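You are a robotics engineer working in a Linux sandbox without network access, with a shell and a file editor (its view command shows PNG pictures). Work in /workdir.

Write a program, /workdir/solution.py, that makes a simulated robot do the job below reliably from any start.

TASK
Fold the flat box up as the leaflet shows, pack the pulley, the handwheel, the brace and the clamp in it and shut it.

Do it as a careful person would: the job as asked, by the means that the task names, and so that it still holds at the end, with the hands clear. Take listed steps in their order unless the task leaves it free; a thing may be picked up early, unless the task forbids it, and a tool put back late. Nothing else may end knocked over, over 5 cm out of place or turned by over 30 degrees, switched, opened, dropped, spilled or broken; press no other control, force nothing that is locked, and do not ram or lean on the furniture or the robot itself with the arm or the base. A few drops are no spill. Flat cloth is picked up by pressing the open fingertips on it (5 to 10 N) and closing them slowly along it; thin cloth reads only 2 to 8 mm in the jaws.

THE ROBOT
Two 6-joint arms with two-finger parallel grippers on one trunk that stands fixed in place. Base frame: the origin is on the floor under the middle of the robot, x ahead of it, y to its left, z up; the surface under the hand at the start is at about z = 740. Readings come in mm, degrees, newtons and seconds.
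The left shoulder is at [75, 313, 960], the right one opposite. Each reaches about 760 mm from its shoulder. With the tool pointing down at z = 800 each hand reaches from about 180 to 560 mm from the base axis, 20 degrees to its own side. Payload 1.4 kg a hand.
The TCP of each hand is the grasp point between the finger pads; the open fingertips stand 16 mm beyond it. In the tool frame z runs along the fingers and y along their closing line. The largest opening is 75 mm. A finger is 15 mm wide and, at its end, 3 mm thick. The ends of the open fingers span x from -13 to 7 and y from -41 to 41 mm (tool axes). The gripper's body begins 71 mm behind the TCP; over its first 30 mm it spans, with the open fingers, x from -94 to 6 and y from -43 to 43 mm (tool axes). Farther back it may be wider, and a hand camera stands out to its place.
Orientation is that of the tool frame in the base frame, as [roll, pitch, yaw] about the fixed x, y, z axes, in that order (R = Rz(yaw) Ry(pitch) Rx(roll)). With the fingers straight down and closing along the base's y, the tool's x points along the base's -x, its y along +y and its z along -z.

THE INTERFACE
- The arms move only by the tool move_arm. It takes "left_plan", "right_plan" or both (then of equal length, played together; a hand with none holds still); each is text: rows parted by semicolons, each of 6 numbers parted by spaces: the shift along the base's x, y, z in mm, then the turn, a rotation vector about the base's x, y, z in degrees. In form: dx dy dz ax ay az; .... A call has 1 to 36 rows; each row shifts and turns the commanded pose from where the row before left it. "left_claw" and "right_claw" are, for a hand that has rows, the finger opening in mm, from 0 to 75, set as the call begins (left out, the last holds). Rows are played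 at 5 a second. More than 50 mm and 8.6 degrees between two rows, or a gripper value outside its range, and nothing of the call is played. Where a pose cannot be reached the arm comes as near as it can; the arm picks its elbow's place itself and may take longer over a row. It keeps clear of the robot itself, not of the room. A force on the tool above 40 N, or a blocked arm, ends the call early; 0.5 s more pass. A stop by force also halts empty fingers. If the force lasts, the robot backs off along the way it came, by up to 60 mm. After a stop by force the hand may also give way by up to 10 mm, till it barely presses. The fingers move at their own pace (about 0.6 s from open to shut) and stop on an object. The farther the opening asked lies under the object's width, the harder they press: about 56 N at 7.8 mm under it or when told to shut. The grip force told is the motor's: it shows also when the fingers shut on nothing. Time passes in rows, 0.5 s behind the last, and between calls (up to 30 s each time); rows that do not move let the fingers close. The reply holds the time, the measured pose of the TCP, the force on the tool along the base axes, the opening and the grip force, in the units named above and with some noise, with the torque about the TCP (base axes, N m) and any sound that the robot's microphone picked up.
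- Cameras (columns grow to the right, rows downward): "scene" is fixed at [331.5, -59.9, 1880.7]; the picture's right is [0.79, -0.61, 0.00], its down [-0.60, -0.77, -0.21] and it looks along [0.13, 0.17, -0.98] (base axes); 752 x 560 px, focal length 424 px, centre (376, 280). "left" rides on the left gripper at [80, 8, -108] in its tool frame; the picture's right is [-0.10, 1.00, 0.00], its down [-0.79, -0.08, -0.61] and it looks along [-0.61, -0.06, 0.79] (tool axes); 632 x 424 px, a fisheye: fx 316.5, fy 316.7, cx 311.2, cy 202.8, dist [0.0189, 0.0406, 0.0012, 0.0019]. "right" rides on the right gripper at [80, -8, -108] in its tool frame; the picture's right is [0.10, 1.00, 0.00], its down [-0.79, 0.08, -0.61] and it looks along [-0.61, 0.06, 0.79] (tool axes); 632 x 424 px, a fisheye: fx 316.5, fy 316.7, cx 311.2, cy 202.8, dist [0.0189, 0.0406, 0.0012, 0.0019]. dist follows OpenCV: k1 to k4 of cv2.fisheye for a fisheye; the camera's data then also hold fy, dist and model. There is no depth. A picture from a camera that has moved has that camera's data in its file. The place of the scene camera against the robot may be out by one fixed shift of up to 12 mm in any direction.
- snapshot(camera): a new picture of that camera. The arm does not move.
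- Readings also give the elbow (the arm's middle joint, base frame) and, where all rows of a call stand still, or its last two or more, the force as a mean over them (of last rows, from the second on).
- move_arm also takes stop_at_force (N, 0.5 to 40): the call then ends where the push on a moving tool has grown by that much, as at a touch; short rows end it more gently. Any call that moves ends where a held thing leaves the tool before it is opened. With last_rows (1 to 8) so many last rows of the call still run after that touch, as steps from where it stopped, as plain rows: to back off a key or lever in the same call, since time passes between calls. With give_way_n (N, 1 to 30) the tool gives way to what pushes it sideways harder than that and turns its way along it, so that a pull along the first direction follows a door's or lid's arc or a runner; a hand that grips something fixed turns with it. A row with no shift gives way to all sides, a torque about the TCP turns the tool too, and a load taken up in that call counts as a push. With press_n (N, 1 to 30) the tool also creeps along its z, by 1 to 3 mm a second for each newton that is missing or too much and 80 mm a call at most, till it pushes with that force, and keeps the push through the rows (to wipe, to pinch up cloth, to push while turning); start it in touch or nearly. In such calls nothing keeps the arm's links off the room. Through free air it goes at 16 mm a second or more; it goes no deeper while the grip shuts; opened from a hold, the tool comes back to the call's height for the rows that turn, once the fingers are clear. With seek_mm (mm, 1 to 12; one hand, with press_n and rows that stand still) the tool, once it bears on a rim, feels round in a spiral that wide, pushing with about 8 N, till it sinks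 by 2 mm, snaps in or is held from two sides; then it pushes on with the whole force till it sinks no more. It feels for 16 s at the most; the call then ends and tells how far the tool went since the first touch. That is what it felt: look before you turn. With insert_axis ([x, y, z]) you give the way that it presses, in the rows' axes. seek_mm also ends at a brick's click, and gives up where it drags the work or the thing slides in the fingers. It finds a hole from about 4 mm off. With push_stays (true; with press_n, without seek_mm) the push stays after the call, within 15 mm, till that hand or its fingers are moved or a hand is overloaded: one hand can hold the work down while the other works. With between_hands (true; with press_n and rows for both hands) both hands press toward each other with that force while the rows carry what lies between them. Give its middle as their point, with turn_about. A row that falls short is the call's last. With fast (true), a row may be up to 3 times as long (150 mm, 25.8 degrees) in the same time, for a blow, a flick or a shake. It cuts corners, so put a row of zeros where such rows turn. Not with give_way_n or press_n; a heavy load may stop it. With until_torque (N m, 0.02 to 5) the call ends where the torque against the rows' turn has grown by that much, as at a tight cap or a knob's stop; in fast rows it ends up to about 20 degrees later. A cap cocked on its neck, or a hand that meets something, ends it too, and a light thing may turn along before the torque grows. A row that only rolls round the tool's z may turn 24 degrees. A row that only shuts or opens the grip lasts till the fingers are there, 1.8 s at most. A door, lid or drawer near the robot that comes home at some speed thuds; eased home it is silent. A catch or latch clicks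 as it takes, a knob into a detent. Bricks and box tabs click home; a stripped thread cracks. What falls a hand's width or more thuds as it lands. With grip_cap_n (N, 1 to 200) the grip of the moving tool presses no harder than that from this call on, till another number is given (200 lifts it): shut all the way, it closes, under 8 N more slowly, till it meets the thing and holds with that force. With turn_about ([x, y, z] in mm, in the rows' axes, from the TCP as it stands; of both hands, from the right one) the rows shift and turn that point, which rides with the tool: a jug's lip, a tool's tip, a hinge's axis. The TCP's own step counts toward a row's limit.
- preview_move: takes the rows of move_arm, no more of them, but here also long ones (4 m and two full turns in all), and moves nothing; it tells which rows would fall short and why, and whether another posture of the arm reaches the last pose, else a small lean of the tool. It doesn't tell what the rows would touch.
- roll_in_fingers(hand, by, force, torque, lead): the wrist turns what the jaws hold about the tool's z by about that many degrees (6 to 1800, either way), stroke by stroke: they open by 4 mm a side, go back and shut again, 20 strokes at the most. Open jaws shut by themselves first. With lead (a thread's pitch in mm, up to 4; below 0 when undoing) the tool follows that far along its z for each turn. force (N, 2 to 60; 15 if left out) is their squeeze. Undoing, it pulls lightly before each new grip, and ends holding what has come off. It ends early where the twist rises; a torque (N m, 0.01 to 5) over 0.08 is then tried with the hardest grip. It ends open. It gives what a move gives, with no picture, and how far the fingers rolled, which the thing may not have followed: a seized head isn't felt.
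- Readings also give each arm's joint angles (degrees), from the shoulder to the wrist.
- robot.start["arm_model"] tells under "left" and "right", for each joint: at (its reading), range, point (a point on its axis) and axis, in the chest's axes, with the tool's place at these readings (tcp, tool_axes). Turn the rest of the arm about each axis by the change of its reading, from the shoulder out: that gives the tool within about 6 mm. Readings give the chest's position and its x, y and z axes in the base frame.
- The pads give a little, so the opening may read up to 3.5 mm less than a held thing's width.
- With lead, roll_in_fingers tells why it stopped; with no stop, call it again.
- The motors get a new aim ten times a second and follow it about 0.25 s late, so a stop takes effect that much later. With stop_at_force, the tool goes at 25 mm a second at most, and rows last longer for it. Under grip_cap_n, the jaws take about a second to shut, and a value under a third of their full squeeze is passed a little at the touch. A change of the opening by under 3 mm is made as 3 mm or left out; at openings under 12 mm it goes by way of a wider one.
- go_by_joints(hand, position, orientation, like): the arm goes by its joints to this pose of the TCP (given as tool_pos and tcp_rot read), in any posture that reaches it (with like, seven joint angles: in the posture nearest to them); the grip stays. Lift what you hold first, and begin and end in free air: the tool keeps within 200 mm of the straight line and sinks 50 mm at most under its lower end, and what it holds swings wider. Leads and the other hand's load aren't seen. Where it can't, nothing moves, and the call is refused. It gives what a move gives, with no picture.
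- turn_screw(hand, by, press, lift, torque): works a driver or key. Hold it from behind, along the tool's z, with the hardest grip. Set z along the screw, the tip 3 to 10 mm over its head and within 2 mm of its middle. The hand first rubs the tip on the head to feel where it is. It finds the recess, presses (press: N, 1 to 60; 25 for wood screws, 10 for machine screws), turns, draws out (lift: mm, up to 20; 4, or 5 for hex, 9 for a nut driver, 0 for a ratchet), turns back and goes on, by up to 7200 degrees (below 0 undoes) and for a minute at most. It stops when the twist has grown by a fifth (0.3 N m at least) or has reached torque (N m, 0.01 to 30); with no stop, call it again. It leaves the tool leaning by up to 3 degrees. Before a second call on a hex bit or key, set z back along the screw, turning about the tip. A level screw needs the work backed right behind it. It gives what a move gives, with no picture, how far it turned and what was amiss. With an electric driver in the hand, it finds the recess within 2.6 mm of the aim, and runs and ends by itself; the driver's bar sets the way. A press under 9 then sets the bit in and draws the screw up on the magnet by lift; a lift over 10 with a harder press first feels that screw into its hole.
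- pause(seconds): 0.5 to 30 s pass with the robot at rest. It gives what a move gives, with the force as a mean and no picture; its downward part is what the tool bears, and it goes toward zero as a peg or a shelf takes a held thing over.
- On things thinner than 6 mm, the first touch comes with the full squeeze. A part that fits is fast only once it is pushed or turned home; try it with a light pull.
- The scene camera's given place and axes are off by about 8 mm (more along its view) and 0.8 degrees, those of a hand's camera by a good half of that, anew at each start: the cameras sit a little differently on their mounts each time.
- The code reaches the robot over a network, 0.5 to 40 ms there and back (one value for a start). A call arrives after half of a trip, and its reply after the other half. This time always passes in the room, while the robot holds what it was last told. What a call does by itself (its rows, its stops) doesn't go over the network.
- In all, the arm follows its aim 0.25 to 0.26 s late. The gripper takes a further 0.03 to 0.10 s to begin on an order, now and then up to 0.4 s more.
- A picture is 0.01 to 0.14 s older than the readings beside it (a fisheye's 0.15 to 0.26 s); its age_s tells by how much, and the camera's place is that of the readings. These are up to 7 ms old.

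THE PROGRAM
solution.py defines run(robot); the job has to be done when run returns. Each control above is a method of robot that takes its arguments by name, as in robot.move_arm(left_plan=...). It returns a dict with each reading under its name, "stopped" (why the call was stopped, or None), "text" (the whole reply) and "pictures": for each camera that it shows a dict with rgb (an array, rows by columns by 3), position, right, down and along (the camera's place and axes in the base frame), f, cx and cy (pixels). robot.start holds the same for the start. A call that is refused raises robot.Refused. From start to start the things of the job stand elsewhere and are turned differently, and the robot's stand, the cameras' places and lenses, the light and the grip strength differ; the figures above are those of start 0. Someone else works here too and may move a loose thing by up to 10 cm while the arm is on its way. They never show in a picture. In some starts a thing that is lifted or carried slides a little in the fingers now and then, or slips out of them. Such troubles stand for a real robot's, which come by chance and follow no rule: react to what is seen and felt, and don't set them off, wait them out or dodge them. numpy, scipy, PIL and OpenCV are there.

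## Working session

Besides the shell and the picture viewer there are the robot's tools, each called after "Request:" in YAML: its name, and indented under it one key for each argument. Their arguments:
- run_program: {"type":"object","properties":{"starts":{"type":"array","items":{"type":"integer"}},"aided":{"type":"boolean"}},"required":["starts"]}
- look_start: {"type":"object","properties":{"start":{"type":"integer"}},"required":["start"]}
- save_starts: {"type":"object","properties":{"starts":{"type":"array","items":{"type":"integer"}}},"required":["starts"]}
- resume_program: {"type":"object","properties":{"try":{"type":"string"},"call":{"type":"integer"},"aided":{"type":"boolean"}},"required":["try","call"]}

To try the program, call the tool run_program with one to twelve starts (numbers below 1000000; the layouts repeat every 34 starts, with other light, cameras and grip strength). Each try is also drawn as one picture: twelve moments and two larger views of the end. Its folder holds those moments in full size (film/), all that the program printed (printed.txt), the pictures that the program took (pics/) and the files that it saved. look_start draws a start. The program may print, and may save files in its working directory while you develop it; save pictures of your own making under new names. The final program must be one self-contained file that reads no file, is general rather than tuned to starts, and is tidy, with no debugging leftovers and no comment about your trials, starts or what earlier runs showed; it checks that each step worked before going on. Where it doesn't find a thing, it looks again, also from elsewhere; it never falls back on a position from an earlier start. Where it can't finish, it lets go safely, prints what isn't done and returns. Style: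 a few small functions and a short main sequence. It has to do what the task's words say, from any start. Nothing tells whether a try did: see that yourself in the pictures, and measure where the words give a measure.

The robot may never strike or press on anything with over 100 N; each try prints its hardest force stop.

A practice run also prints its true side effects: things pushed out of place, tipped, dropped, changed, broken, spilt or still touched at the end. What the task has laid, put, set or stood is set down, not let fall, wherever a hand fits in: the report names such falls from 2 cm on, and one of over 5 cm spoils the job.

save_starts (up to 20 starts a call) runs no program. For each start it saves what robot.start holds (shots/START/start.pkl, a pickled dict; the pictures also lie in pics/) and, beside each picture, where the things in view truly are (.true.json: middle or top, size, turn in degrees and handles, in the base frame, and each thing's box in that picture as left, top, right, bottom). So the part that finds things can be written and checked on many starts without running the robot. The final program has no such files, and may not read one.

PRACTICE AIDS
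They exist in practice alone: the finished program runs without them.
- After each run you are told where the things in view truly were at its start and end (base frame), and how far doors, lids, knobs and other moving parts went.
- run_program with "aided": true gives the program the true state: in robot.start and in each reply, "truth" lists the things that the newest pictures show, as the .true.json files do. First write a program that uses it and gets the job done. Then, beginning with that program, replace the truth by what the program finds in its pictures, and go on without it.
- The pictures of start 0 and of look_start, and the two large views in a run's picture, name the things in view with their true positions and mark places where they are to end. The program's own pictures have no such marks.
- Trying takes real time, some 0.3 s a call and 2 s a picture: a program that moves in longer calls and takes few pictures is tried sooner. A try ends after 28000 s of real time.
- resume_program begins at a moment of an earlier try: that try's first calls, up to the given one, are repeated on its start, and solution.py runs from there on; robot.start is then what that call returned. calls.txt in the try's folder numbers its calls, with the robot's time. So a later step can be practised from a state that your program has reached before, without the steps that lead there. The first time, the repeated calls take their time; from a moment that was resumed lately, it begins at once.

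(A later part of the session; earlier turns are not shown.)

Request:
run_program:
  starts: [222,324,358,315,349,341,314,328,362,316,335,331]
  aided: true

```text
start 222: the program ran to its end; ended at 1330 s after 563 calls; force stops 0; side effects: none; picture: runs/118_start222/film.png
truly, at the start (base frame, mm): flat box middle [517.0, -354.0, 741.0], turned -161.0 degrees; pulley middle [380.0, 63.0, 753.0], turned -113.0 degrees; flat box inside top [517.0, -355.0, 743.0], turned -161.0 degrees; handwheel middle [350.0, -8.0, 753.0], turned -103.0 degrees; brace middle [452.0, 33.0, 753.0], turned -121.0 degrees; clamp middle [422.0, -39.0, 753.0], turned -88.0 degrees; flat box right front ear middle [366.0, -290.0, 741.0], turned to -0.0 degrees (shut 90.0, open 0.0); order tray middle [401.0, 12.0, 745.0], turned -113.0 degrees; flat box inner wall middle [462.0, -201.0, 741.0], turned to -0.0 degrees (shut 90.0, open 0.0); flat box wall top middle [471.0, -226.0, 741.0], turned to -0.0 degrees (shut 90.0, open 0.0); flat box front wall middle [480.0, -252.0, 741.0], turned to -0.0 degrees (shut 90.0, open 0.0); flat box right side middle [403.0, -394.0, 741.0], turned to 0.0 degrees (shut 90.0, open 0.0); flat box left front ear middle [594.0, -210.0, 741.0], turned to -0.0 degrees (shut 90.0, open 0.0); flat box right back ear middle [439.0, -495.0, 741.0], turned to 0.0 degrees (shut 90.0, open 0.0)
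truly, at the end (base frame, mm): flat box middle [364.0, -179.0, 741.0], turned 177.0 degrees; flat box inside top [363.0, -181.0, 743.0], turned 177.0 degrees; brace middle [324.0, -162.0, 752.0], turned 176.0 degrees; clamp middle [409.0, -153.0, 752.0], turned -94.0 degrees; flat box right back ear middle [290.0, -256.0, 766.0], turned to 89.4 degrees (shut 90.0, open 0.0); flat box back wall middle [359.0, -264.0, 766.0], turned to 87.5 degrees (shut 90.0, open 0.0); flat box right lid wing middle [271.0, -179.0, 768.0], turned to 89.7 degrees (shut 90.0, open 0.0); flat box lid middle [363.0, -186.0, 786.0], turned to 94.9 degrees (shut 90.0, open 0.0); flat box right side middle [267.0, -174.0, 766.0], turned to 89.6 degrees (shut 90.0, open 0.0); flat box left side middle [460.0, -184.0, 766.0], turned to 89.6 degrees (shut 90.0, open 0.0); fan carrier middle [636.0, 439.0, 764.0], turned 0.0 degrees; flat box wall top middle [368.0, -98.0, 790.0], turned to 89.4 degrees (shut 90.0, open 0.0); flat box lid flap middle [367.0, -106.0, 763.0], turned to 84.8 degrees (shut 90.0, open 0.0); flat box inner wall middle [367.0, -102.0, 766.0], turned to 89.8 degrees (shut 90.0, open 0.0); folded teal t-shirt middle [461.0, -841.0, 771.0], turned -89.0 degrees; flat box front wall middle [368.0, -95.0, 766.0], turned to 89.4 degrees (shut 90.0, open 0.0)
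truly, parts that move: flat box right front ear turns from 90 (shut) to 0 (open) degrees: -0 at the start, -7.5 to 145.4 on the way, 89.6 at the end; flat box inner wall turns from 90 (shut) to 0 (open) degrees: -0 at the start, -0 to 112.1 on the way, 89.8 at the end; flat box wall top turns from 90 (shut) to 0 (open) degrees: -0 at the start, -0.2 to 96.6 on the way, 89.4 at the end; flat box front wall turns from 90 (shut) to 0 (open) degrees: -0 at the start, -0.6 to 90.7 on the way, 89.4 at the end; flat box right side turns from 90 (shut) to 0 (open) degrees: 0 at the start, 0 to 138.1 on the way, 89.6 at the end; flat box left front ear turns from 90 (shut) to 0 (open) degrees: -0 at the start, -5.5 to 145.6 on the way, 89.6 at the end; flat box right back ear turns from 90 (shut) to 0 (open) degrees: 0 at the start, -7.5 to 153.9 on the way, 89.4 at the end; flat box right lid wing turns from 90 (shut) to 0 (open) degrees: 0 at the start, -0.2 to 151.6 on the way, 89.7 at the end

start 324: the program ran to its end; ended at 1516 s after 635 calls; force stops 3, the hardest at 47 N; side effects: none; picture: runs/118_start324/film.png
truly, at the start (base frame, mm): flat box middle [517.0, -354.0, 741.0], turned -161.0 degrees; pulley middle [380.0, 63.0, 753.0], turned -113.0 degrees; flat box inside top [517.0, -355.0, 743.0], turned -161.0 degrees; handwheel middle [350.0, -8.0, 753.0], turned -103.0 degrees; brace middle [452.0, 33.0, 753.0], turned -121.0 degrees; clamp middle [422.0, -39.0, 753.0], turned -88.0 degrees; flat box right front ear middle [366.0, -290.0, 741.0], turned to -0.0 degrees (shut 90.0, open 0.0); flat box inner wall middle [462.0, -201.0, 741.0], turned to -0.0 degrees (shut 90.0, open 0.0); flat box wall top middle [471.0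, -226.0, 741.0], turned to -0.0 degrees (shut 90.0, open 0.0); flat box front wall middle [480.0, -252.0, 741.0], turned to -0.0 degrees (shut 90.0, open 0.0); order tray middle [401.0, 12.0, 745.0], turned -113.0 degrees; flat box right side middle [403.0, -394.0, 741.0], turned to 0.0 degrees (shut 90.0, open 0.0); fan carrier middle [636.0, 439.0, 764.0], turned 0.0 degrees; flat box left front ear middle [594.0, -210.0, 741.0], turned to -0.0 degrees (shut 90.0, open 0.0)
truly, at the end (base frame, mm): flat box middle [368.0, -184.0, 741.0], turned -178.0 degrees; pulley middle [415.0, -224.0, 752.0], turned -163.0 degrees; flat box inside top [369.0, -186.0, 743.0], turned -178.0 degrees; handwheel middle [331.0, -226.0, 752.0], turned -159.0 degrees; brace middle [328.0, -197.0, 752.0], turned -166.0 degrees; clamp middle [412.0, -180.0, 752.0], turned -84.0 degrees; flat box right lid wing middle [278.0, -255.0, 851.0], turned to 85.9 degrees (shut 90.0, open 0.0); flat box lid middle [372.0, -270.0, 855.0], turned to 56.2 degrees (shut 90.0, open 0.0); flat box right back ear middle [302.0, -267.0, 766.0], turned to 91.0 degrees (shut 90.0, open 0.0); flat box lid flap middle [370.0, -225.0, 928.0], turned to 74.4 degrees (shut 90.0, open 0.0); flat box back wall middle [372.0, -282.0, 761.0], turned to 53.2 degrees (shut 90.0, open 0.0); flat box left lid wing middle [464.0, -249.0, 851.0], turned to 86.0 degrees (shut 90.0, open 0.0); flat box left back ear middle [441.0, -261.0, 766.0], turned to 91.4 degrees (shut 90.0, open 0.0); flat box right side middle [272.0, -187.0, 766.0], turned to 89.1 degrees (shut 90.0, open 0.0); flat box left side middle [465.0, -180.0, 766.0], turned to 89.1 degrees (shut 90.0, open 0.0); fan carrier middle [636.0, 439.0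, 764.0], turned 0.0 degrees
truly, parts that move: flat box right front ear turns from 90 (shut) to 0 (open) degrees: -0 at the start, -12.2 to 145.4 on the way, 89.6 at the end; flat box inner wall turns from 90 (shut) to 0 (open) degrees: -0 at the start, -0 to 108.9 on the way, 91.3 at the end; flat box wall top turns from 90 (shut) to 0 (open) degrees: -0 at the start, -0.2 to 97.3 on the way, 87.9 at the end; flat box front wall turns from 90 (shut) to 0 (open) degrees: -0 at the start, -0.3 to 90.7 on the way, 89.4 at the end; flat box right side turns from 90 (shut) to 0 (open) degrees: 0 at the start, 0 to 140.4 on the way, 89.1 at the end; flat box left front ear turns from 90 (shut) to 0 (open) degrees: -0 at the start, -3.7 to 145.5 on the way, 89.6 at the end; flat box right back ear turns from 90 (shut) to 0 (open) degrees: 0 at the start, -12.1 to 152.9 on the way, 91 at the end; flat box right lid wing turns from 90 (shut) to 0 (open) degrees: 0 at the start, 0 to 150.9 on the way, 85.9 at the end
shut: a hand has met something
shut: the left hand does not get through
shut: a hand has met something
shut: the left hand does not get through
shut: a hand has met something

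start 358: the program ran to its end; ended at 925 s after 353 calls; force stops 0; side effects: none; picture: runs/118_start358/film.png
truly, at the start (base frame, mm): flat box middle [517.0, -354.0, 741.0], turned -161.0 degrees; pulley middle [380.0, 63.0, 753.0], turned -113.0 degrees; flat box inside top [517.0, -355.0, 743.0], turned -161.0 degrees; handwheel middle [350.0, -8.0, 753.0], turned -103.0 degrees; brace middle [452.0, 33.0, 753.0], turned -121.0 degrees; clamp middle [422.0, -39.0, 753.0], turned -88.0 degrees; flat box right front ear middle [366.0, -290.0, 741.0], turned to -0.0 degrees (shut 90.0, open 0.0); flat box right side middle [403.0, -394.0, 741.0], turned to 0.0 degrees (shut 90.0, open 0.0); flat box front wall middle [480.0, -252.0, 741.0], turned to -0.0 degrees (shut 90.0, open 0.0); flat box wall top middle [471.0, -226.0, 741.0], turned to -0.0 degrees (shut 90.0, open 0.0); flat box inner wall middle [462.0, -201.0, 741.0], turned to -0.0 degrees (shut 90.0, open 0.0); flat box right back ear middle [439.0, -495.0, 741.0], turned to 0.0 degrees (shut 90.0, open 0.0); flat box back wall middle [553.0, -456.0, 741.0], turned to -0.0 degrees (shut 90.0, open 0.0); flat box left front ear middle [594.0, -210.0, 741.0], turned to -0.0 degrees (shut 90.0, open 0.0); flat box left side middle [630.0, -314.0, 741.0], turned to 0.0 degrees (shut 90.0, open 0.0); flat box right lid wing middle [484.0, -593.0, 741.0], turned to 0.0 degrees (shut 90.0, open 0.0)
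truly, at the end (base frame, mm): flat box middle [444.0, -199.0, 749.0], turned 114.0 degrees; pulley middle [380.0, 65.0, 753.0], turned -112.0 degrees; flat box inside top [443.0, -200.0, 750.0], turned 114.0 degrees; handwheel middle [350.0, -7.0, 753.0], turned -102.0 degrees; brace middle [452.0, 36.0, 753.0], turned -120.0 degrees; clamp middle [422.0, -36.0, 753.0], turned -87.0 degrees; flat box left lid wing middle [321.0, -376.0, 822.0], turned to 0.2 degrees (shut 90.0, open 0.0); flat box lid flap middle [210.0, -305.0, 885.0], turned to -1.1 degrees (shut 90.0, open 0.0); flat box lid middle [277.0, -274.0, 820.0], turned to 9.0 degrees (shut 90.0, open 0.0); flat box left back ear middle [398.0, -296.0, 766.0], turned to 90.7 degrees (shut 90.0, open 0.0); flat box back wall middle [350.0, -242.0, 755.0], turned to 37.6 degrees (shut 90.0, open 0.0); flat box right lid wing middle [230.0, -174.0, 822.0], turned to 0.2 degrees (shut 90.0, open 0.0); flat box left side middle [482.0, -288.0, 773.0], turned to 89.5 degrees (shut 90.0, open 0.0); flat box right back ear middle [341.0, -169.0, 766.0], turned to 90.8 degrees (shut 90.0, open 0.0); fan carrier middle [636.0, 439.0, 764.0], turned 0.0 degrees; flat box wall top middle [514.0, -167.0, 804.0], turned to 89.8 degrees (shut 90.0, open 0.0)
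truly, parts that move: flat box right front ear turns from 90 (shut) to 0 (open) degrees: -0 at the start, -5.3 to 145.7 on the way, 89.6 at the end; flat box right side turns from 90 (shut) to 0 (open) degrees: 0 at the start, 0 to 137.1 on the way, 89.5 at the end; flat box front wall turns from 90 (shut) to 0 (open) degrees: -0 at the start, -1.5 to 90.7 on the way, 89.4 at the end; flat box wall top turns from 90 (shut) to 0 (open) degrees: -0 at the start, -0.1 to 97.7 on the way, 89.8 at the end; flat box inner wall turns from 90 (shut) to 0 (open) degrees: -0 at the start, -0 to 110.8 on the way, 89.4 at the end; flat box right back ear turns from 90 (shut) to 0 (open) degrees: 0 at the start, -5.3 to 153 on the way, 90.8 at the end; flat box back wall turns from 90 (shut) to 0 (open) degrees: -0 at the start, -1.3 to 43.1 on the way, 37.6 at the end; flat box left front ear turns from 90 (shut) to 0 (open) degrees: -0 at the start, -4.8 to 143.9 on the way, 89.6 at the end
fold wing far wing: the box is not as expected
fold wing far wing: the box is not as expected
fold wing far wing: the box is not as expected
fold wing far wing: the box is not as expected
fold wing far wing: the box is not as expected

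start 315: the program ran to its end; ended at 1251 s after 528 calls; force stops 0; side effects: none; picture: runs/118_start315/film.png
truly, at the start (base frame, mm): flat box middle [413.0, -262.0, 741.0], turned -170.0 degrees; pulley middle [440.0, -6.0, 753.0], turned 12.0 degrees; flat box inside top [413.0, -264.0, 743.0], turned -170.0 degrees; handwheel middle [517.0, 11.0, 753.0], turned 22.0 degrees; brace middle [424.0, 70.0, 753.0], turned 4.0 degrees; clamp middle [500.0, 87.0, 753.0], turned 37.0 degrees; flat box right front ear middle [276.0, -174.0, 741.0], turned to -0.0 degrees (shut 90.0, open 0.0); flat box right side middle [294.0, -283.0, 741.0], turned to 0.0 degrees (shut 90.0, open 0.0); flat box front wall middle [395.0, -156.0, 741.0], turned to -0.0 degrees (shut 90.0, open 0.0); flat box wall top middle [390.0, -129.0, 741.0], turned to -0.0 degrees (shut 90.0, open 0.0); order tray middle [470.0, 41.0, 745.0], turned 12.0 degrees; flat box inner wall middle [386.0, -102.0, 741.0], turned to 0.0 degrees (shut 90.0, open 0.0); flat box right back ear middle [312.0, -389.0, 741.0], turned to 0.0 degrees (shut 90.0, open 0.0); flat box back wall middle [431.0, -369.0, 741.0], turned to -0.0 degrees (shut 90.0, open 0.0); flat box left front ear middle [513.0, -134.0, 741.0], turned to -0.0 degrees (shut 90.0, open 0.0); flat box left side middle [532.0, -242.0, 741.0], turned to 0.0 degrees (shut 90.0, open 0.0)
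truly, at the end (base frame, mm): flat box middle [358.0, -161.0, 741.0], turned 177.0 degrees; pulley middle [402.0, -193.0, 752.0], turned -19.0 degrees; flat box inside top [358.0, -162.0, 743.0], turned 177.0 degrees; handwheel middle [316.0, -189.0, 752.0], turned -34.0 degrees; brace middle [318.0, -140.0, 752.0], turned -94.0 degrees; clamp middle [403.0, -134.0, 752.0], turned -95.0 degrees; flat box right back ear middle [284.0, -237.0, 766.0], turned to 89.4 degrees (shut 90.0, open 0.0); flat box back wall middle [353.0, -245.0, 766.0], turned to 88.0 degrees (shut 90.0, open 0.0); fan carrier middle [536.0, 439.0, 764.0], turned 0.0 degrees; flat box right lid wing middle [266.0, -159.0, 768.0], turned to 89.7 degrees (shut 90.0, open 0.0); flat box lid middle [358.0, -167.0, 786.0], turned to 94.4 degrees (shut 90.0, open 0.0); flat box right side middle [262.0, -155.0, 766.0], turned to 89.6 degrees (shut 90.0, open 0.0); folded teal t-shirt middle [361.0, -841.0, 771.0], turned -89.0 degrees; folded teal t-shirt middle [369.0, -837.0, 750.0], turned -91.0 degrees; flat box left side middle [455.0, -166.0, 766.0], turned to 89.6 degrees (shut 90.0, open 0.0)
truly, parts that move: flat box right front ear turns from 90 (shut) to 0 (open) degrees: -0 at the start, -5.3 to 145 on the way, 89.6 at the end; flat box right side turns from 90 (shut) to 0 (open) degrees: 0 at the start, 0 to 137.1 on the way, 89.6 at the end; flat box front wall turns from 90 (shut) to 0 (open) degrees: -0 at the start, -0.2 to 90.6 on the way, 89.4 at the end; flat box wall top turns from 90 (shut) to 0 (open) degrees: -0 at the start, -0.3 to 97.4 on the way, 91.2 at the end; flat box inner wall turns from 90 (shut) to 0 (open) degrees: 0 at the start, 0 to 107.7 on the way,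 88 at the end; flat box right back ear turns from 90 (shut) to 0 (open) degrees: 0 at the start, -5.3 to 153 on the way, 89.4 at the end; flat box back wall turns from 90 (shut) to 0 (open) degrees: -0 at the start, -1.2 to 90.5 on the way, 88 at the end; flat box left front ear turns from 90 (shut) to 0 (open) degrees: -0 at the start, -4.4 to 145.7 on the way, 89.6 at the end
pack clamp: the clamp is not in the fingers

start 349: the program ran to its end; ended at 1231 s after 508 calls; force stops 0; side effects: none; picture: runs/118_start349/film.png
truly, at the start (base frame, mm): flat box middle [413.0, -262.0, 741.0], turned -170.0 degrees; pulley middle [440.0, -6.0, 753.0], turned 12.0 degrees; flat box inside top [413.0, -264.0, 743.0], turned -170.0 degrees; handwheel middle [517.0, 11.0, 753.0], turned 22.0 degrees; brace middle [424.0, 70.0, 753.0], turned 4.0 degrees; clamp middle [500.0, 87.0, 753.0], turned 37.0 degrees; flat box right side middle [294.0, -283.0, 741.0], turned to 0.0 degrees (shut 90.0, open 0.0); fan carrier middle [536.0, 439.0, 764.0], turned 0.0 degrees; flat box front wall middle [395.0, -156.0, 741.0], turned to -0.0 degrees (shut 90.0, open 0.0); flat box right front ear middle [276.0, -174.0, 741.0], turned to -0.0 degrees (shut 90.0, open 0.0); flat box back wall middle [431.0, -369.0, 741.0], turned to -0.0 degrees (shut 90.0, open 0.0); flat box right back ear middle [312.0, -389.0, 741.0], turned to 0.0 degrees (shut 90.0, open 0.0); flat box wall top middle [390.0, -129.0, 741.0], turned to -0.0 degrees (shut 90.0, open 0.0); flat box inner wall middle [386.0, -102.0, 741.0], turned to 0.0 degrees (shut 90.0, open 0.0); flat box left side middle [532.0, -242.0, 741.0], turned to 0.0 degrees (shut 90.0, open 0.0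); flat box left front ear middle [513.0, -134.0, 741.0], turned to -0.0 degrees (shut 90.0, open 0.0)
truly, at the end (base frame, mm): flat box middle [362.0, -145.0, 741.0], turned 177.0 degrees; flat box inside top [362.0, -147.0, 743.0], turned 177.0 degrees; brace middle [320.0, -123.0, 752.0], turned -94.0 degrees; clamp middle [406.0, -119.0, 752.0], turned -75.0 degrees; flat box right back ear middle [288.0, -222.0, 766.0], turned to 89.5 degrees (shut 90.0, open 0.0); flat box back wall middle [357.0, -230.0, 766.0], turned to 88.4 degrees (shut 90.0, open 0.0); flat box right lid wing middle [270.0, -144.0, 768.0], turned to 89.8 degrees (shut 90.0, open 0.0); folded teal t-shirt middle [361.0, -841.0, 771.0], turned -89.0 degrees; flat box lid middle [362.0, -151.0, 786.0], turned to 93.9 degrees (shut 90.0, open 0.0); flat box right side middle [265.0, -140.0, 766.0], turned to 89.6 degrees (shut 90.0, open 0.0); folded teal t-shirt middle [369.0, -837.0, 750.0], turned -91.0 degrees; flat box left lid wing middle [453.0, -154.0, 768.0], turned to 90.1 degrees (shut 90.0, open 0.0); flat box left side middle [458.0, -150.0, 766.0], turned to 89.6 degrees (shut 90.0, open 0.0)
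truly, parts that move: flat box right side turns from 90 (shut) to 0 (open) degrees: 0 at the start, 0 to 146.6 on the way, 89.6 at the end; flat box front wall turns from 90 (shut) to 0 (open) degrees: -0 at the start, -0.4 to 90.7 on the way, 89.4 at the end; flat box right front ear turns from 90 (shut) to 0 (open) degrees: -0 at the start, -27.9 to 145 on the way, 89.6 at the end; flat box back wall turns from 90 (shut) to 0 (open) degrees: -0 at the start, -0.9 to 90.5 on the way, 88.4 at the end; flat box right back ear turns from 90 (shut) to 0 (open) degrees: 0 at the start, -27.9 to 153.9 on the way, 89.5 at the end; flat box wall top turns from 90 (shut) to 0 (open) degrees: -0 at the start, -0.2 to 97.1 on the way, 90.7 at the end; flat box inner wall turns from 90 (shut) to 0 (open) degrees: 0 at the start, 0 to 104.3 on the way, 88.4 at the end; flat box left side turns from 90 (shut) to 0 (open) degrees: 0 at the start, 0 to 135.6 on the way, 89.6 at the end

start 341: the program ran to its end; ended at 1260 s after 521 calls; force stops 0; side effects: none; picture: runs/118_start341/film.png
truly, at the start (base frame, mm): flat box middle [436.0, -255.0, 741.0], turned -149.0 degrees; pulley middle [416.0, 106.0, 753.0], turned -110.0 degrees; flat box inside top [437.0, -256.0, 743.0], turned -149.0 degrees; handwheel middle [389.0, 33.0, 753.0], turned -100.0 degrees; brace middle [489.0, 79.0, 753.0], turned -118.0 degrees; clamp middle [462.0, 6.0, 753.0], turned -85.0 degrees; flat box front wall middle [381.0, -162.0, 741.0], turned to -0.0 degrees (shut 90.0, open 0.0); flat box wall top middle [367.0, -138.0, 741.0], turned to -0.0 degrees (shut 90.0, open 0.0); flat box right front ear middle [276.0, -222.0, 741.0], turned to -0.0 degrees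 (shut 90.0, open 0.0); flat box inner wall middle [353.0, -115.0, 741.0], turned to 0.0 degrees (shut 90.0, open 0.0); flat box right side middle [333.0, -317.0, 741.0], turned to 0.0 degrees (shut 90.0, open 0.0); flat box left front ear middle [483.0, -99.0, 741.0], turned to -0.0 degrees (shut 90.0, open 0.0); flat box left side middle [540.0, -193.0, 741.0], turned to 0.0 degrees (shut 90.0, open 0.0); flat box back wall middle [492.0, -348.0, 741.0], turned to -0.0 degrees (shut 90.0, open 0.0); flat box right back ear middle [388.0, -409.0, 741.0], turned to 0.0 degrees (shut 90.0, open 0.0); flat box left back ear middle [595.0, -286.0, 741.0], turned to 0.0 degrees (shut 90.0, open 0.0)
truly, at the end (base frame, mm): flat box middle [362.0, -139.0, 741.0], turned 179.0 degrees; flat box inside top [362.0, -141.0, 743.0], turned 179.0 degrees; brace middle [318.0, -124.0, 752.0], turned 179.0 degrees; clamp middle [403.0, -116.0, 752.0], turned -70.0 degrees; flat box right back ear middle [290.0, -218.0, 766.0], turned to 89.4 degrees (shut 90.0, open 0.0); flat box back wall middle [360.0, -224.0, 766.0], turned to 87.8 degrees (shut 90.0, open 0.0); flat box right lid wing middle [269.0, -141.0, 768.0], turned to 88.7 degrees (shut 90.0, open 0.0); flat box lid middle [362.0, -146.0, 786.0], turned to 94.6 degrees (shut 90.0, open 0.0); flat box right side middle [265.0, -137.0, 766.0], turned to 89.6 degrees (shut 90.0, open 0.0); fan carrier middle [636.0, 439.0, 764.0], turned 0.0 degrees; folded teal t-shirt middle [461.0, -841.0, 771.0], turned -89.0 degrees; flat box left lid wing middle [454.0, -146.0, 768.0], turned to 90.3 degrees (shut 90.0, open 0.0); folded teal t-shirt middle [469.0, -837.0, 750.0], turned -91.0 degrees; flat box left side middle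 [458.0, -141.0, 766.0], turned to 89.6 degrees (shut 90.0, open 0.0)
truly, parts that move: flat box front wall turns from 90 (shut) to 0 (open) degrees: -0 at the start, -0 to 90.7 on the way, 89.4 at the end; flat box wall top turns from 90 (shut) to 0 (open) degrees: -0 at the start, -0.3 to 97.1 on the way, 92.2 at the end; flat box right front ear turns from 90 (shut) to 0 (open) degrees: -0 at the start, -3.8 to 145.3 on the way, 89.6 at the end; flat box inner wall turns from 90 (shut) to 0 (open) degrees: 0 at the start, 0 to 103.6 on the way, 86.9 at the end; flat box right side turns from 90 (shut) to 0 (open) degrees: 0 at the start, 0 to 136.3 on the way, 89.6 at the end; flat box left front ear turns from 90 (shut) to 0 (open) degrees: -0 at the start, -1.8 to 145.8 on the way, 89.6 at the end; flat box left side turns from 90 (shut) to 0 (open) degrees: 0 at the start, 0 to 135.2 on the way, 89.6 at the end; flat box back wall turns from 90 (shut) to 0 (open) degrees: -0 at the start, -1.3 to 90.5 on the way, 87.8 at the end

start 314: the program ran to its end; ended at 1268 s after 536 calls; force stops 0; side effects: none; picture: runs/118_start314/film.png
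truly, at the start (base frame, mm): flat box middle [408.0, -309.0, 742.0], turned -145.0 degrees; pulley middle [529.0, 67.0, 753.0], turned 156.0 degrees; flat box inside top [409.0, -310.0, 743.0], turned -145.0 degrees; handwheel middle [457.0, 98.0, 753.0], turned 166.0 degrees; brace middle [497.0, -4.0, 753.0], turned 148.0 degrees; clamp middle [426.0, 27.0, 753.0], turned -179.0 degrees; flat box front wall middle [346.0, -220.0, 742.0], turned to 0.0 degrees (shut 90.0, open 0.0); flat box wall top middle [330.0, -197.0, 742.0], turned to -0.0 degrees (shut 90.0, open 0.0); flat box right front ear middle [246.0, -287.0, 741.0], turned to 0.0 degrees (shut 90.0, open 0.0); flat box inner wall middle [315.0, -175.0, 742.0], turned to -0.0 degrees (shut 90.0, open 0.0); flat box right side middle [309.0, -378.0, 742.0], turned to 0.0 degrees (shut 90.0, open 0.0); order tray middle [477.0, 47.0, 745.0], turned 156.0 degrees; flat box left front ear middle [444.0, -150.0, 742.0], turned to 0.0 degrees (shut 90.0, open 0.0); flat box left side middle [507.0, -240.0, 742.0], turned to 0.0 degrees (shut 90.0, open 0.0); flat box back wall middle [470.0, -397.0, 742.0], turned to -0.0 degrees (shut 90.0, open 0.0); flat box right back ear middle [371.0, -466.0, 742.0], turned to -0.0 degrees (shut 90.0, open 0.0)
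truly, at the end (base frame, mm): flat box middle [361.0, -143.0, 741.0], turned 179.0 degrees; flat box inside top [360.0, -145.0, 743.0], turned 179.0 degrees; brace middle [317.0, -105.0, 752.0], turned 90.0 degrees; clamp middle [403.0, -119.0, 752.0], turned 90.0 degrees; flat box right back ear middle [289.0, -222.0, 766.0], turned to 89.6 degrees (shut 90.0, open 0.0); fan carrier middle [536.0, 439.0, 764.0], turned 0.0 degrees; flat box back wall middle [358.0, -228.0, 766.0], turned to 87.5 degrees (shut 90.0, open 0.0); flat box right lid wing middle [268.0, -146.0, 768.0], turned to 89.7 degrees (shut 90.0, open 0.0); flat box lid middle [360.0, -150.0, 786.0], turned to 94.8 degrees (shut 90.0, open 0.0); flat box right side middle [264.0, -141.0, 766.0], turned to 89.7 degrees (shut 90.0, open 0.0); folded teal t-shirt middle [361.0, -841.0, 771.0], turned -89.0 degrees; folded teal t-shirt middle [369.0, -837.0, 750.0], turned -91.0 degrees; flat box left side middle [457.0, -146.0, 766.0], turned to 89.6 degrees (shut 90.0, open 0.0)
truly, parts that move: flat box front wall turns from 90 (shut) to 0 (open) degrees: 0 at the start, -0.6 to 90.7 on the way, 89.4 at the end; flat box wall top turns from 90 (shut) to 0 (open) degrees: -0 at the start, -0.3 to 96.7 on the way, 90.1 at the end; flat box right front ear turns from 90 (shut) to 0 (open) degrees: 0 at the start, -6.6 to 145.7 on the way, 89.6 at the end; flat box inner wall turns from 90 (shut) to 0 (open) degrees: -0 at the start, -0 to 110.6 on the way, 89.1 at the end; flat box right side turns from 90 (shut) to 0 (open) degrees: 0 at the start, 0 to 137.7 on the way, 89.7 at the end; flat box left front ear turns from 90 (shut) to 0 (open) degrees: 0 at the start, 0 to 145.8 on the way, 89.6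 at the end; flat box left side turns from 90 (shut) to 0 (open) degrees: 0 at the start, 0 to 133.2 on the way, 89.6 at the end; flat box back wall turns from 90 (shut) to 0 (open) degrees: -0 at the start, -1.2 to 90.5 on the way, 87.5 at the end

start 328: the program ran to its end; ended at 1286 s after 535 calls; force stops 0; side effects: none; picture: runs/118_start328/film.png
truly, at the start (base frame, mm): flat box middle [325.0, -260.0, 741.0], turned 166.0 degrees; pulley middle [354.0, 127.0, 753.0], turned -176.0 degrees; flat box inside top [324.0, -262.0, 743.0], turned 166.0 degrees; handwheel middle [276.0, 121.0, 753.0], turned -166.0 degrees; brace middle [359.0, 49.0, 753.0], turned 176.0 degrees; clamp middle [281.0, 44.0, 753.0], turned -151.0 degrees; order tray middle [318.0, 85.0, 745.0], turned -176.0 degrees; flat box front wall middle [351.0, -155.0, 741.0], turned to -0.0 degrees (shut 90.0, open 0.0); flat box wall top middle [357.0, -128.0, 741.0], turned to -0.0 degrees (shut 90.0, open 0.0); flat box inner wall middle [363.0, -102.0, 741.0], turned to 0.0 degrees (shut 90.0, open 0.0); flat box right side middle [208.0, -231.0, 741.0], turned to 0.0 degrees (shut 90.0, open 0.0); flat box right front ear middle [234.0, -125.0, 741.0], turned to -0.0 degrees (shut 90.0, open 0.0); flat box left side middle [442.0, -289.0, 741.0], turned to 0.0 degrees (shut 90.0, open 0.0); flat box left front ear middle [468.0, -182.0, 741.0], turned to -0.0 degrees (shut 90.0, open 0.0); flat box back wall middle [299.0, -365.0, 741.0], turned to -0.0 degrees (shut 90.0, open 0.0); flat box right back ear middle [182.0, -336.0, 741.0], turned to 0.0 degrees (shut 90.0, open 0.0)
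truly, at the end (base frame, mm): flat box middle [369.0, -111.0, 741.0], turned 179.0 degrees; pulley middle [412.0, -143.0, 752.0], turned 121.0 degrees; flat box inside top [369.0, -113.0, 743.0], turned 179.0 degrees; handwheel middle [327.0, -143.0, 752.0], turned 149.0 degrees; brace middle [323.0, -76.0, 752.0], turned 89.0 degrees; clamp middle [410.0, -87.0, 752.0], turned -92.0 degrees; fan carrier middle [536.0, 489.0, 764.0], turned 0.0 degrees; flat box right back ear middle [298.0, -191.0, 766.0], turned to 89.4 degrees (shut 90.0, open 0.0); folded teal t-shirt middle [361.0, -791.0, 771.0], turned -89.0 degrees; flat box back wall middle [368.0, -196.0, 766.0], turned to 87.5 degrees (shut 90.0, open 0.0); folded teal t-shirt middle [369.0, -787.0, 750.0], turned -91.0 degrees; flat box right lid wing middle [277.0, -115.0, 768.0], turned to 90.3 degrees (shut 90.0, open 0.0); flat box lid middle [369.0, -118.0, 786.0], turned to 94.9 degrees (shut 90.0, open 0.0); flat box right side middle [272.0, -110.0, 766.0], turned to 89.6 degrees (shut 90.0, open 0.0)
truly, parts that move: flat box front wall turns from 90 (shut) to 0 (open) degrees: -0 at the start, -1.1 to 90.6 on the way, 89.4 at the end; flat box wall top turns from 90 (shut) to 0 (open) degrees: -0 at the start, -0.2 to 97.2 on the way, 90.3 at the end; flat box inner wall turns from 90 (shut) to 0 (open) degrees: 0 at the start, 0 to 110.5 on the way, 88.8 at the end; flat box right side turns from 90 (shut) to 0 (open) degrees: 0 at the start, 0 to 138.1 on the way, 89.6 at the end; flat box right front ear turns from 90 (shut) to 0 (open) degrees: -0 at the start, -7.4 to 145 on the way, 89.6 at the end; flat box left side turns from 90 (shut) to 0 (open) degrees: 0 at the start, 0 to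 134.9 on the way, 89.6 at the end; flat box left front ear turns from 90 (shut) to 0 (open) degrees: -0 at the start, -1.3 to 145.8 on the way, 89.6 at the end; flat box back wall turns from 90 (shut) to 0 (open) degrees: -0 at the start, -0.6 to 90.5 on the way, 87.5 at the end

start 362: the program ran to its end; ended at 1352 s after 563 calls; force stops 0; side effects: none; picture: runs/118_start362/film.png
truly, at the start (base frame, mm): flat box middle [325.0, -260.0, 741.0], turned 166.0 degrees; pulley middle [354.0, 127.0, 753.0], turned -176.0 degrees; flat box inside top [324.0, -262.0, 743.0], turned 166.0 degrees; handwheel middle [276.0, 121.0, 753.0], turned -166.0 degrees; brace middle [359.0, 49.0, 753.0], turned 176.0 degrees; clamp middle [281.0, 44.0, 753.0], turned -151.0 degrees; order tray middle [318.0, 85.0, 745.0], turned -176.0 degrees; flat box inner wall middle [363.0, -102.0, 741.0], turned to 0.0 degrees (shut 90.0, open 0.0); flat box right front ear middle [234.0, -125.0, 741.0], turned to -0.0 degrees (shut 90.0, open 0.0); flat box front wall middle [351.0, -155.0, 741.0], turned to -0.0 degrees (shut 90.0, open 0.0); flat box right side middle [208.0, -231.0, 741.0], turned to 0.0 degrees (shut 90.0, open 0.0); flat box wall top middle [357.0, -128.0, 741.0], turned to -0.0 degrees (shut 90.0, open 0.0); flat box right back ear middle [182.0, -336.0, 741.0], turned to 0.0 degrees (shut 90.0, open 0.0); flat box back wall middle [299.0, -365.0, 741.0], turned to -0.0 degrees (shut 90.0, open 0.0); flat box left front ear middle [468.0, -182.0, 741.0], turned to -0.0 degrees (shut 90.0, open 0.0); flat box left side middle [442.0, -289.0, 741.0], turned to 0.0 degrees (shut 90.0, open 0.0)
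truly, at the end (base frame, mm): flat box middle [368.0, -112.0, 741.0], turned 180.0 degrees; pulley middle [410.0, -148.0, 752.0], turned 141.0 degrees; flat box inside top [368.0, -114.0, 743.0], turned 180.0 degrees; handwheel middle [326.0, -146.0, 752.0], turned 149.0 degrees; brace middle [325.0, -81.0, 752.0], turned 87.0 degrees; clamp middle [409.0, -89.0, 752.0], turned -91.0 degrees; fan carrier middle [536.0, 489.0, 764.0], turned 0.0 degrees; flat box right back ear middle [298.0, -193.0, 766.0], turned to 89.5 degrees (shut 90.0, open 0.0); folded teal t-shirt middle [361.0, -791.0, 771.0], turned -89.0 degrees; flat box back wall middle [367.0, -197.0, 766.0], turned to 88.5 degrees (shut 90.0, open 0.0); folded teal t-shirt middle [369.0, -787.0, 750.0], turned -91.0 degrees; flat box right lid wing middle [276.0, -116.0, 768.0], turned to 90.3 degrees (shut 90.0, open 0.0); flat box right side middle [271.0, -112.0, 766.0], turned to 89.5 degrees (shut 90.0, open 0.0); flat box lid middle [368.0, -119.0, 786.0], turned to 93.9 degrees (shut 90.0, open 0.0); order tray middle [318.0, 85.0, 745.0], turned -176.0 degrees
truly, parts that move: flat box inner wall turns from 90 (shut) to 0 (open) degrees: 0 at the start, -0.1 to 108.7 on the way, 87.7 at the end; flat box right front ear turns from 90 (shut) to 0 (open) degrees: -0 at the start, -6.7 to 145.3 on the way, 89.6 at the end; flat box front wall turns from 90 (shut) to 0 (open) degrees: -0 at the start, -1.1 to 90.7 on the way, 89.4 at the end; flat box right side turns from 90 (shut) to 0 (open) degrees: 0 at the start, 0 to 137.8 on the way, 89.5 at the end; flat box wall top turns from 90 (shut) to 0 (open) degrees: -0 at the start, -0.3 to 97.3 on the way, 91.5 at the end; flat box right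 back ear turns from 90 (shut) to 0 (open) degrees: 0 at the start, -6.7 to 154 on the way, 89.5 at the end; flat box back wall turns from 90 (shut) to 0 (open) degrees: -0 at the start, -0.4 to 90.5 on the way, 88.5 at the end; flat box left front ear turns from 90 (shut) to 0 (open) degrees: -0 at the start, -2.4 to 145.6 on the way, 89.6 at the end

start 316: the program ran to its end; ended at 1197 s after 512 calls; force stops 0; side effects: none; picture: runs/118_start316/film.png
truly, at the start (base frame, mm): flat box middle [324.0, -263.0, 741.0], turned -167.0 degrees; pulley middle [376.0, 130.0, 753.0], turned -50.0 degrees; flat box inside top [325.0, -265.0, 743.0], turned -167.0 degrees; handwheel middle [426.0, 69.0, 753.0], turned -40.0 degrees; brace middle [437.0, 179.0, 753.0], turned -58.0 degrees; clamp middle [486.0, 119.0, 753.0], turned -25.0 degrees; order tray middle [431.0, 124.0, 745.0], turned -50.0 degrees; flat box front wall middle [300.0, -158.0, 741.0], turned to -0.0 degrees (shut 90.0, open 0.0); flat box wall top middle [294.0, -131.0, 741.0], turned to -0.0 degrees (shut 90.0, open 0.0); flat box inner wall middle [287.0, -105.0, 741.0], turned to 0.0 degrees (shut 90.0, open 0.0); flat box left front ear middle [417.0, -129.0, 741.0], turned to -0.0 degrees (shut 90.0, open 0.0); flat box right front ear middle [182.0, -183.0, 741.0], turned to -0.0 degrees (shut 90.0, open 0.0); flat box left side middle [442.0, -236.0, 741.0], turned to 0.0 degrees (shut 90.0, open 0.0); flat box right side middle [207.0, -290.0, 741.0], turned to 0.0 degrees (shut 90.0, open 0.0); flat box back wall middle [349.0, -369.0, 741.0], turned to -0.0 degrees (shut 90.0, open 0.0); flat box left back ear middle [466.0, -341.0, 741.0], turned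 to 0.0 degrees (shut 90.0, open 0.0)
truly, at the end (base frame, mm): flat box middle [363.0, -90.0, 741.0], turned 178.0 degrees; pulley middle [404.0, -122.0, 752.0], turned -115.0 degrees; flat box inside top [363.0, -92.0, 743.0], turned 178.0 degrees; handwheel middle [320.0, -122.0, 752.0], turned -91.0 degrees; brace middle [317.0, -74.0, 752.0], turned -92.0 degrees; clamp middle [404.0, -64.0, 752.0], turned -93.0 degrees; fan carrier middle [536.0, 489.0, 764.0], turned 0.0 degrees; folded teal t-shirt middle [361.0, -791.0, 771.0], turned -89.0 degrees; folded teal t-shirt middle [370.0, -787.0, 750.0], turned -91.0 degrees; flat box right back ear middle [291.0, -169.0, 766.0], turned to 89.6 degrees (shut 90.0, open 0.0); flat box back wall middle [360.0, -175.0, 766.0], turned to 87.5 degrees (shut 90.0, open 0.0); flat box right lid wing middle [271.0, -92.0, 768.0], turned to 90.2 degrees (shut 90.0, open 0.0); flat box lid middle [362.0, -97.0, 786.0], turned to 94.8 degrees (shut 90.0, open 0.0); flat box right side middle [266.0, -87.0, 766.0], turned to 89.6 degrees (shut 90.0, open 0.0)
truly, parts that move: flat box front wall turns from 90 (shut) to 0 (open) degrees: -0 at the start, -1.7 to 90.7 on the way, 89.4 at the end; flat box wall top turns from 90 (shut) to 0 (open) degrees: -0 at the start, -0.3 to 96.6 on the way, 90.2 at the end; flat box inner wall turns from 90 (shut) to 0 (open) degrees: 0 at the start, 0 to 107 on the way, 88.9 at the end; flat box left front ear turns from 90 (shut) to 0 (open) degrees: -0 at the start, -5.7 to 146 on the way, 89.6 at the end; flat box right front ear turns from 90 (shut) to 0 (open) degrees: -0 at the start, -5.3 to 145.5 on the way, 89.6 at the end; flat box left side turns from 90 (shut) to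 0 (open) degrees: 0 at the start, 0 to 137.3 on the way, 89.6 at the end; flat box right side turns from 90 (shut) to 0 (open) degrees: 0 at the start, 0 to 137.1 on the way, 89.6 at the end; flat box back wall turns from 90 (shut) to 0 (open) degrees: -0 at the start, -0.6 to 90.5 on the way, 87.5 at the end

start 335: the program ran to its end; ended at 1373 s after 588 calls; force stops 0; side effects: none; picture: runs/118_start335/film.png
truly, at the start (base frame, mm): flat box middle [499.0, -370.0, 742.0], turned -5.0 degrees; pulley middle [408.0, 158.0, 753.0], turned 152.0 degrees; flat box inside top [499.0, -368.0, 744.0], turned -5.0 degrees; handwheel middle [339.0, 195.0, 753.0], turned 162.0 degrees; brace middle [372.0, 89.0, 753.0], turned 144.0 degrees; clamp middle [303.0, 126.0, 753.0], turned 177.0 degrees; flat box left back ear middle [389.0, -251.0, 742.0], turned to -0.0 degrees (shut 90.0, open 0.0); flat box left lid wing middle [409.0, -146.0, 742.0], turned to 0.0 degrees (shut 90.0, open 0.0); flat box left side middle [379.0, -359.0, 742.0], turned to 0.0 degrees (shut 90.0, open 0.0); order tray middle [355.0, 142.0, 745.0], turned 152.0 degrees; flat box back wall middle [509.0, -262.0, 743.0], turned to -0.2 degrees (shut 90.0, open 0.0); flat box lid middle [519.0, -160.0, 742.0], turned to -0.0 degrees (shut 90.0, open 0.0); flat box left front ear middle [368.0, -468.0, 742.0], turned to 0.1 degrees (shut 90.0, open 0.0); flat box lid flap middle [528.0, -62.0, 742.0], turned to -0.0 degrees (shut 90.0, open 0.0); flat box front wall middle [488.0, -478.0, 742.0], turned to -0.0 degrees (shut 90.0, open 0.0); flat box right back ear middle [629.0, -274.0, 743.0], turned to 0.1 degrees (shut 90.0, open 0.0)
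truly, at the end (base frame, mm): flat box middle [353.0, -70.0, 741.0], turned 179.0 degrees; pulley middle [396.0, -103.0, 752.0], turned 87.0 degrees; flat box inside top [353.0, -72.0, 743.0], turned 179.0 degrees; handwheel middle [312.0, -105.0, 752.0], turned 88.0 degrees; brace middle [310.0, -38.0, 752.0], turned 88.0 degrees; clamp middle [396.0, -45.0, 752.0], turned 88.0 degrees; fan carrier middle [586.0, 439.0, 764.0], turned 0.0 degrees; flat box right back ear middle [282.0, -150.0, 766.0], turned to 89.5 degrees (shut 90.0, open 0.0); flat box back wall middle [352.0, -156.0, 766.0], turned to 87.5 degrees (shut 90.0, open 0.0); folded teal t-shirt middle [411.0, -841.0, 771.0], turned -89.0 degrees; folded teal t-shirt middle [419.0, -837.0, 750.0], turned -91.0 degrees; order tray middle [355.0, 142.0, 745.0], turned 152.0 degrees
truly, parts that move: flat box left back ear turns from 90 (shut) to 0 (open) degrees: -0 at the start, -3.6 to 153.3 on the way, 89.5 at the end; flat box left lid wing turns from 90 (shut) to 0 (open) degrees: 0 at the start, 0 to 152.6 on the way, 90.4 at the end; flat box left side turns from 90 (shut) to 0 (open) degrees: 0 at the start, 0 to 136.3 on the way, 89.6 at the end; flat box back wall turns from 90 (shut) to 0 (open) degrees: -0.2 at the start, -0.9 to 90.5 on the way, 87.5 at the end; flat box lid turns from 90 (shut) to 0 (open) degrees: -0 at the start, -0.6 to 94.9 on the way, 94.9 at the end; flat box left front ear turns from 90 (shut) to 0 (open) degrees: 0.1 at the start, -3.6 to 145.6 on the way, 89.6 at the end; flat box lid flap turns from 90 (shut) to 0 (open) degrees: -0 at the start, -12.8 to 120.1 on the way, 84.8 at the end; flat box front wall turns from 90 (shut) to 0 (open) degrees: -0 at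 the start, -1 to 90.7 on the way, 89.4 at the end

start 331: the program ran to its end; ended at 1161 s after 493 calls; force stops 0; side effects: none; picture: runs/118_start331/film.png
truly, at the start (base frame, mm): flat box middle [354.0, -128.0, 741.0], turned -143.0 degrees; pulley middle [525.0, 358.0, 753.0], turned 149.0 degrees; flat box inside top [356.0, -130.0, 743.0], turned -143.0 degrees; handwheel middle [458.0, 398.0, 753.0], turned 159.0 degrees; brace middle [484.0, 291.0, 753.0], turned 141.0 degrees; clamp middle [418.0, 332.0, 753.0], turned 174.0 degrees; flat box inner wall middle [256.0, 1.0, 741.0], turned to -0.0 degrees (shut 90.0, open 0.0); flat box wall top middle [272.0, -21.0, 741.0], turned to -0.0 degrees (shut 90.0, open 0.0); flat box front wall middle [289.0, -43.0, 741.0], turned to -0.0 degrees (shut 90.0, open 0.0); flat box left front ear middle [383.0, 32.0, 741.0], turned to -0.0 degrees (shut 90.0, open 0.0); flat box right front ear middle [192.0, -115.0, 741.0], turned to -0.0 degrees (shut 90.0, open 0.0); flat box left side middle [450.0, -55.0, 741.0], turned to 0.0 degrees (shut 90.0, open 0.0); flat box right side middle [259.0, -202.0, 741.0], turned to 0.0 degrees (shut 90.0, open 0.0); flat box back wall middle [420.0, -214.0, 741.0], turned to -0.0 degrees (shut 90.0, open 0.0); flat box left back ear middle [516.0, -141.0, 741.0], turned to 0.0 degrees (shut 90.0, open 0.0); flat box right back ear middle [324.0, -287.0, 741.0], turned to 0.0 degrees (shut 90.0, open 0.0)
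truly, at the end (base frame, mm): flat box middle [357.0, -77.0, 741.0], turned 178.0 degrees; pulley middle [400.0, -104.0, 752.0], turned 55.0 degrees; flat box inside top [357.0, -79.0, 743.0], turned 178.0 degrees; handwheel middle [317.0, -105.0, 752.0], turned 30.0 degrees; brace middle [315.0, -41.0, 752.0], turned 89.0 degrees; clamp middle [401.0, -51.0, 752.0], turned 88.0 degrees; folded teal t-shirt middle [410.0, -659.0, 771.0], turned -91.0 degrees; folded teal t-shirt middle [419.0, -657.0, 750.0], turned -94.0 degrees; order tray middle [471.0, 345.0, 745.0], turned 149.0 degrees; flat box right back ear middle [285.0, -156.0, 766.0], turned to 89.5 degrees (shut 90.0, open 0.0); flat box back wall middle [354.0, -162.0, 766.0], turned to 87.5 degrees (shut 90.0, open 0.0); fan carrier middle [586.0, 639.0, 764.0], turned 0.0 degrees
truly, parts that move: flat box inner wall turns from 90 (shut) to 0 (open) degrees: -0 at the start, -0 to 109.7 on the way, 89.4 at the end; flat box wall top turns from 90 (shut) to 0 (open) degrees: -0 at the start, -0.3 to 96.4 on the way, 89.7 at the end; flat box front wall turns from 90 (shut) to 0 (open) degrees: -0 at the start, -0.1 to 90.7 on the way, 89.4 at the end; flat box left front ear turns from 90 (shut) to 0 (open) degrees: -0 at the start, -1.9 to 145.1 on the way, 89.6 at the end; flat box right front ear turns from 90 (shut) to 0 (open) degrees: -0 at the start, -6.1 to 145.6 on the way, 89.6 at the end; flat box left side turns from 90 (shut) to 0 (open) degrees: 0 at the start, 0 to 135.3 on the way, 89.7 at the end; flat box right side turns from 90 (shut) to 0 (open) degrees: 0 at the start, 0 to 137.5 on the way, 89.7 at the end; flat box back wall turns from 90 (shut) to 0 (open) degrees: -0 at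 the start, -0.5 to 90.5 on the way, 87.5 at the end
```

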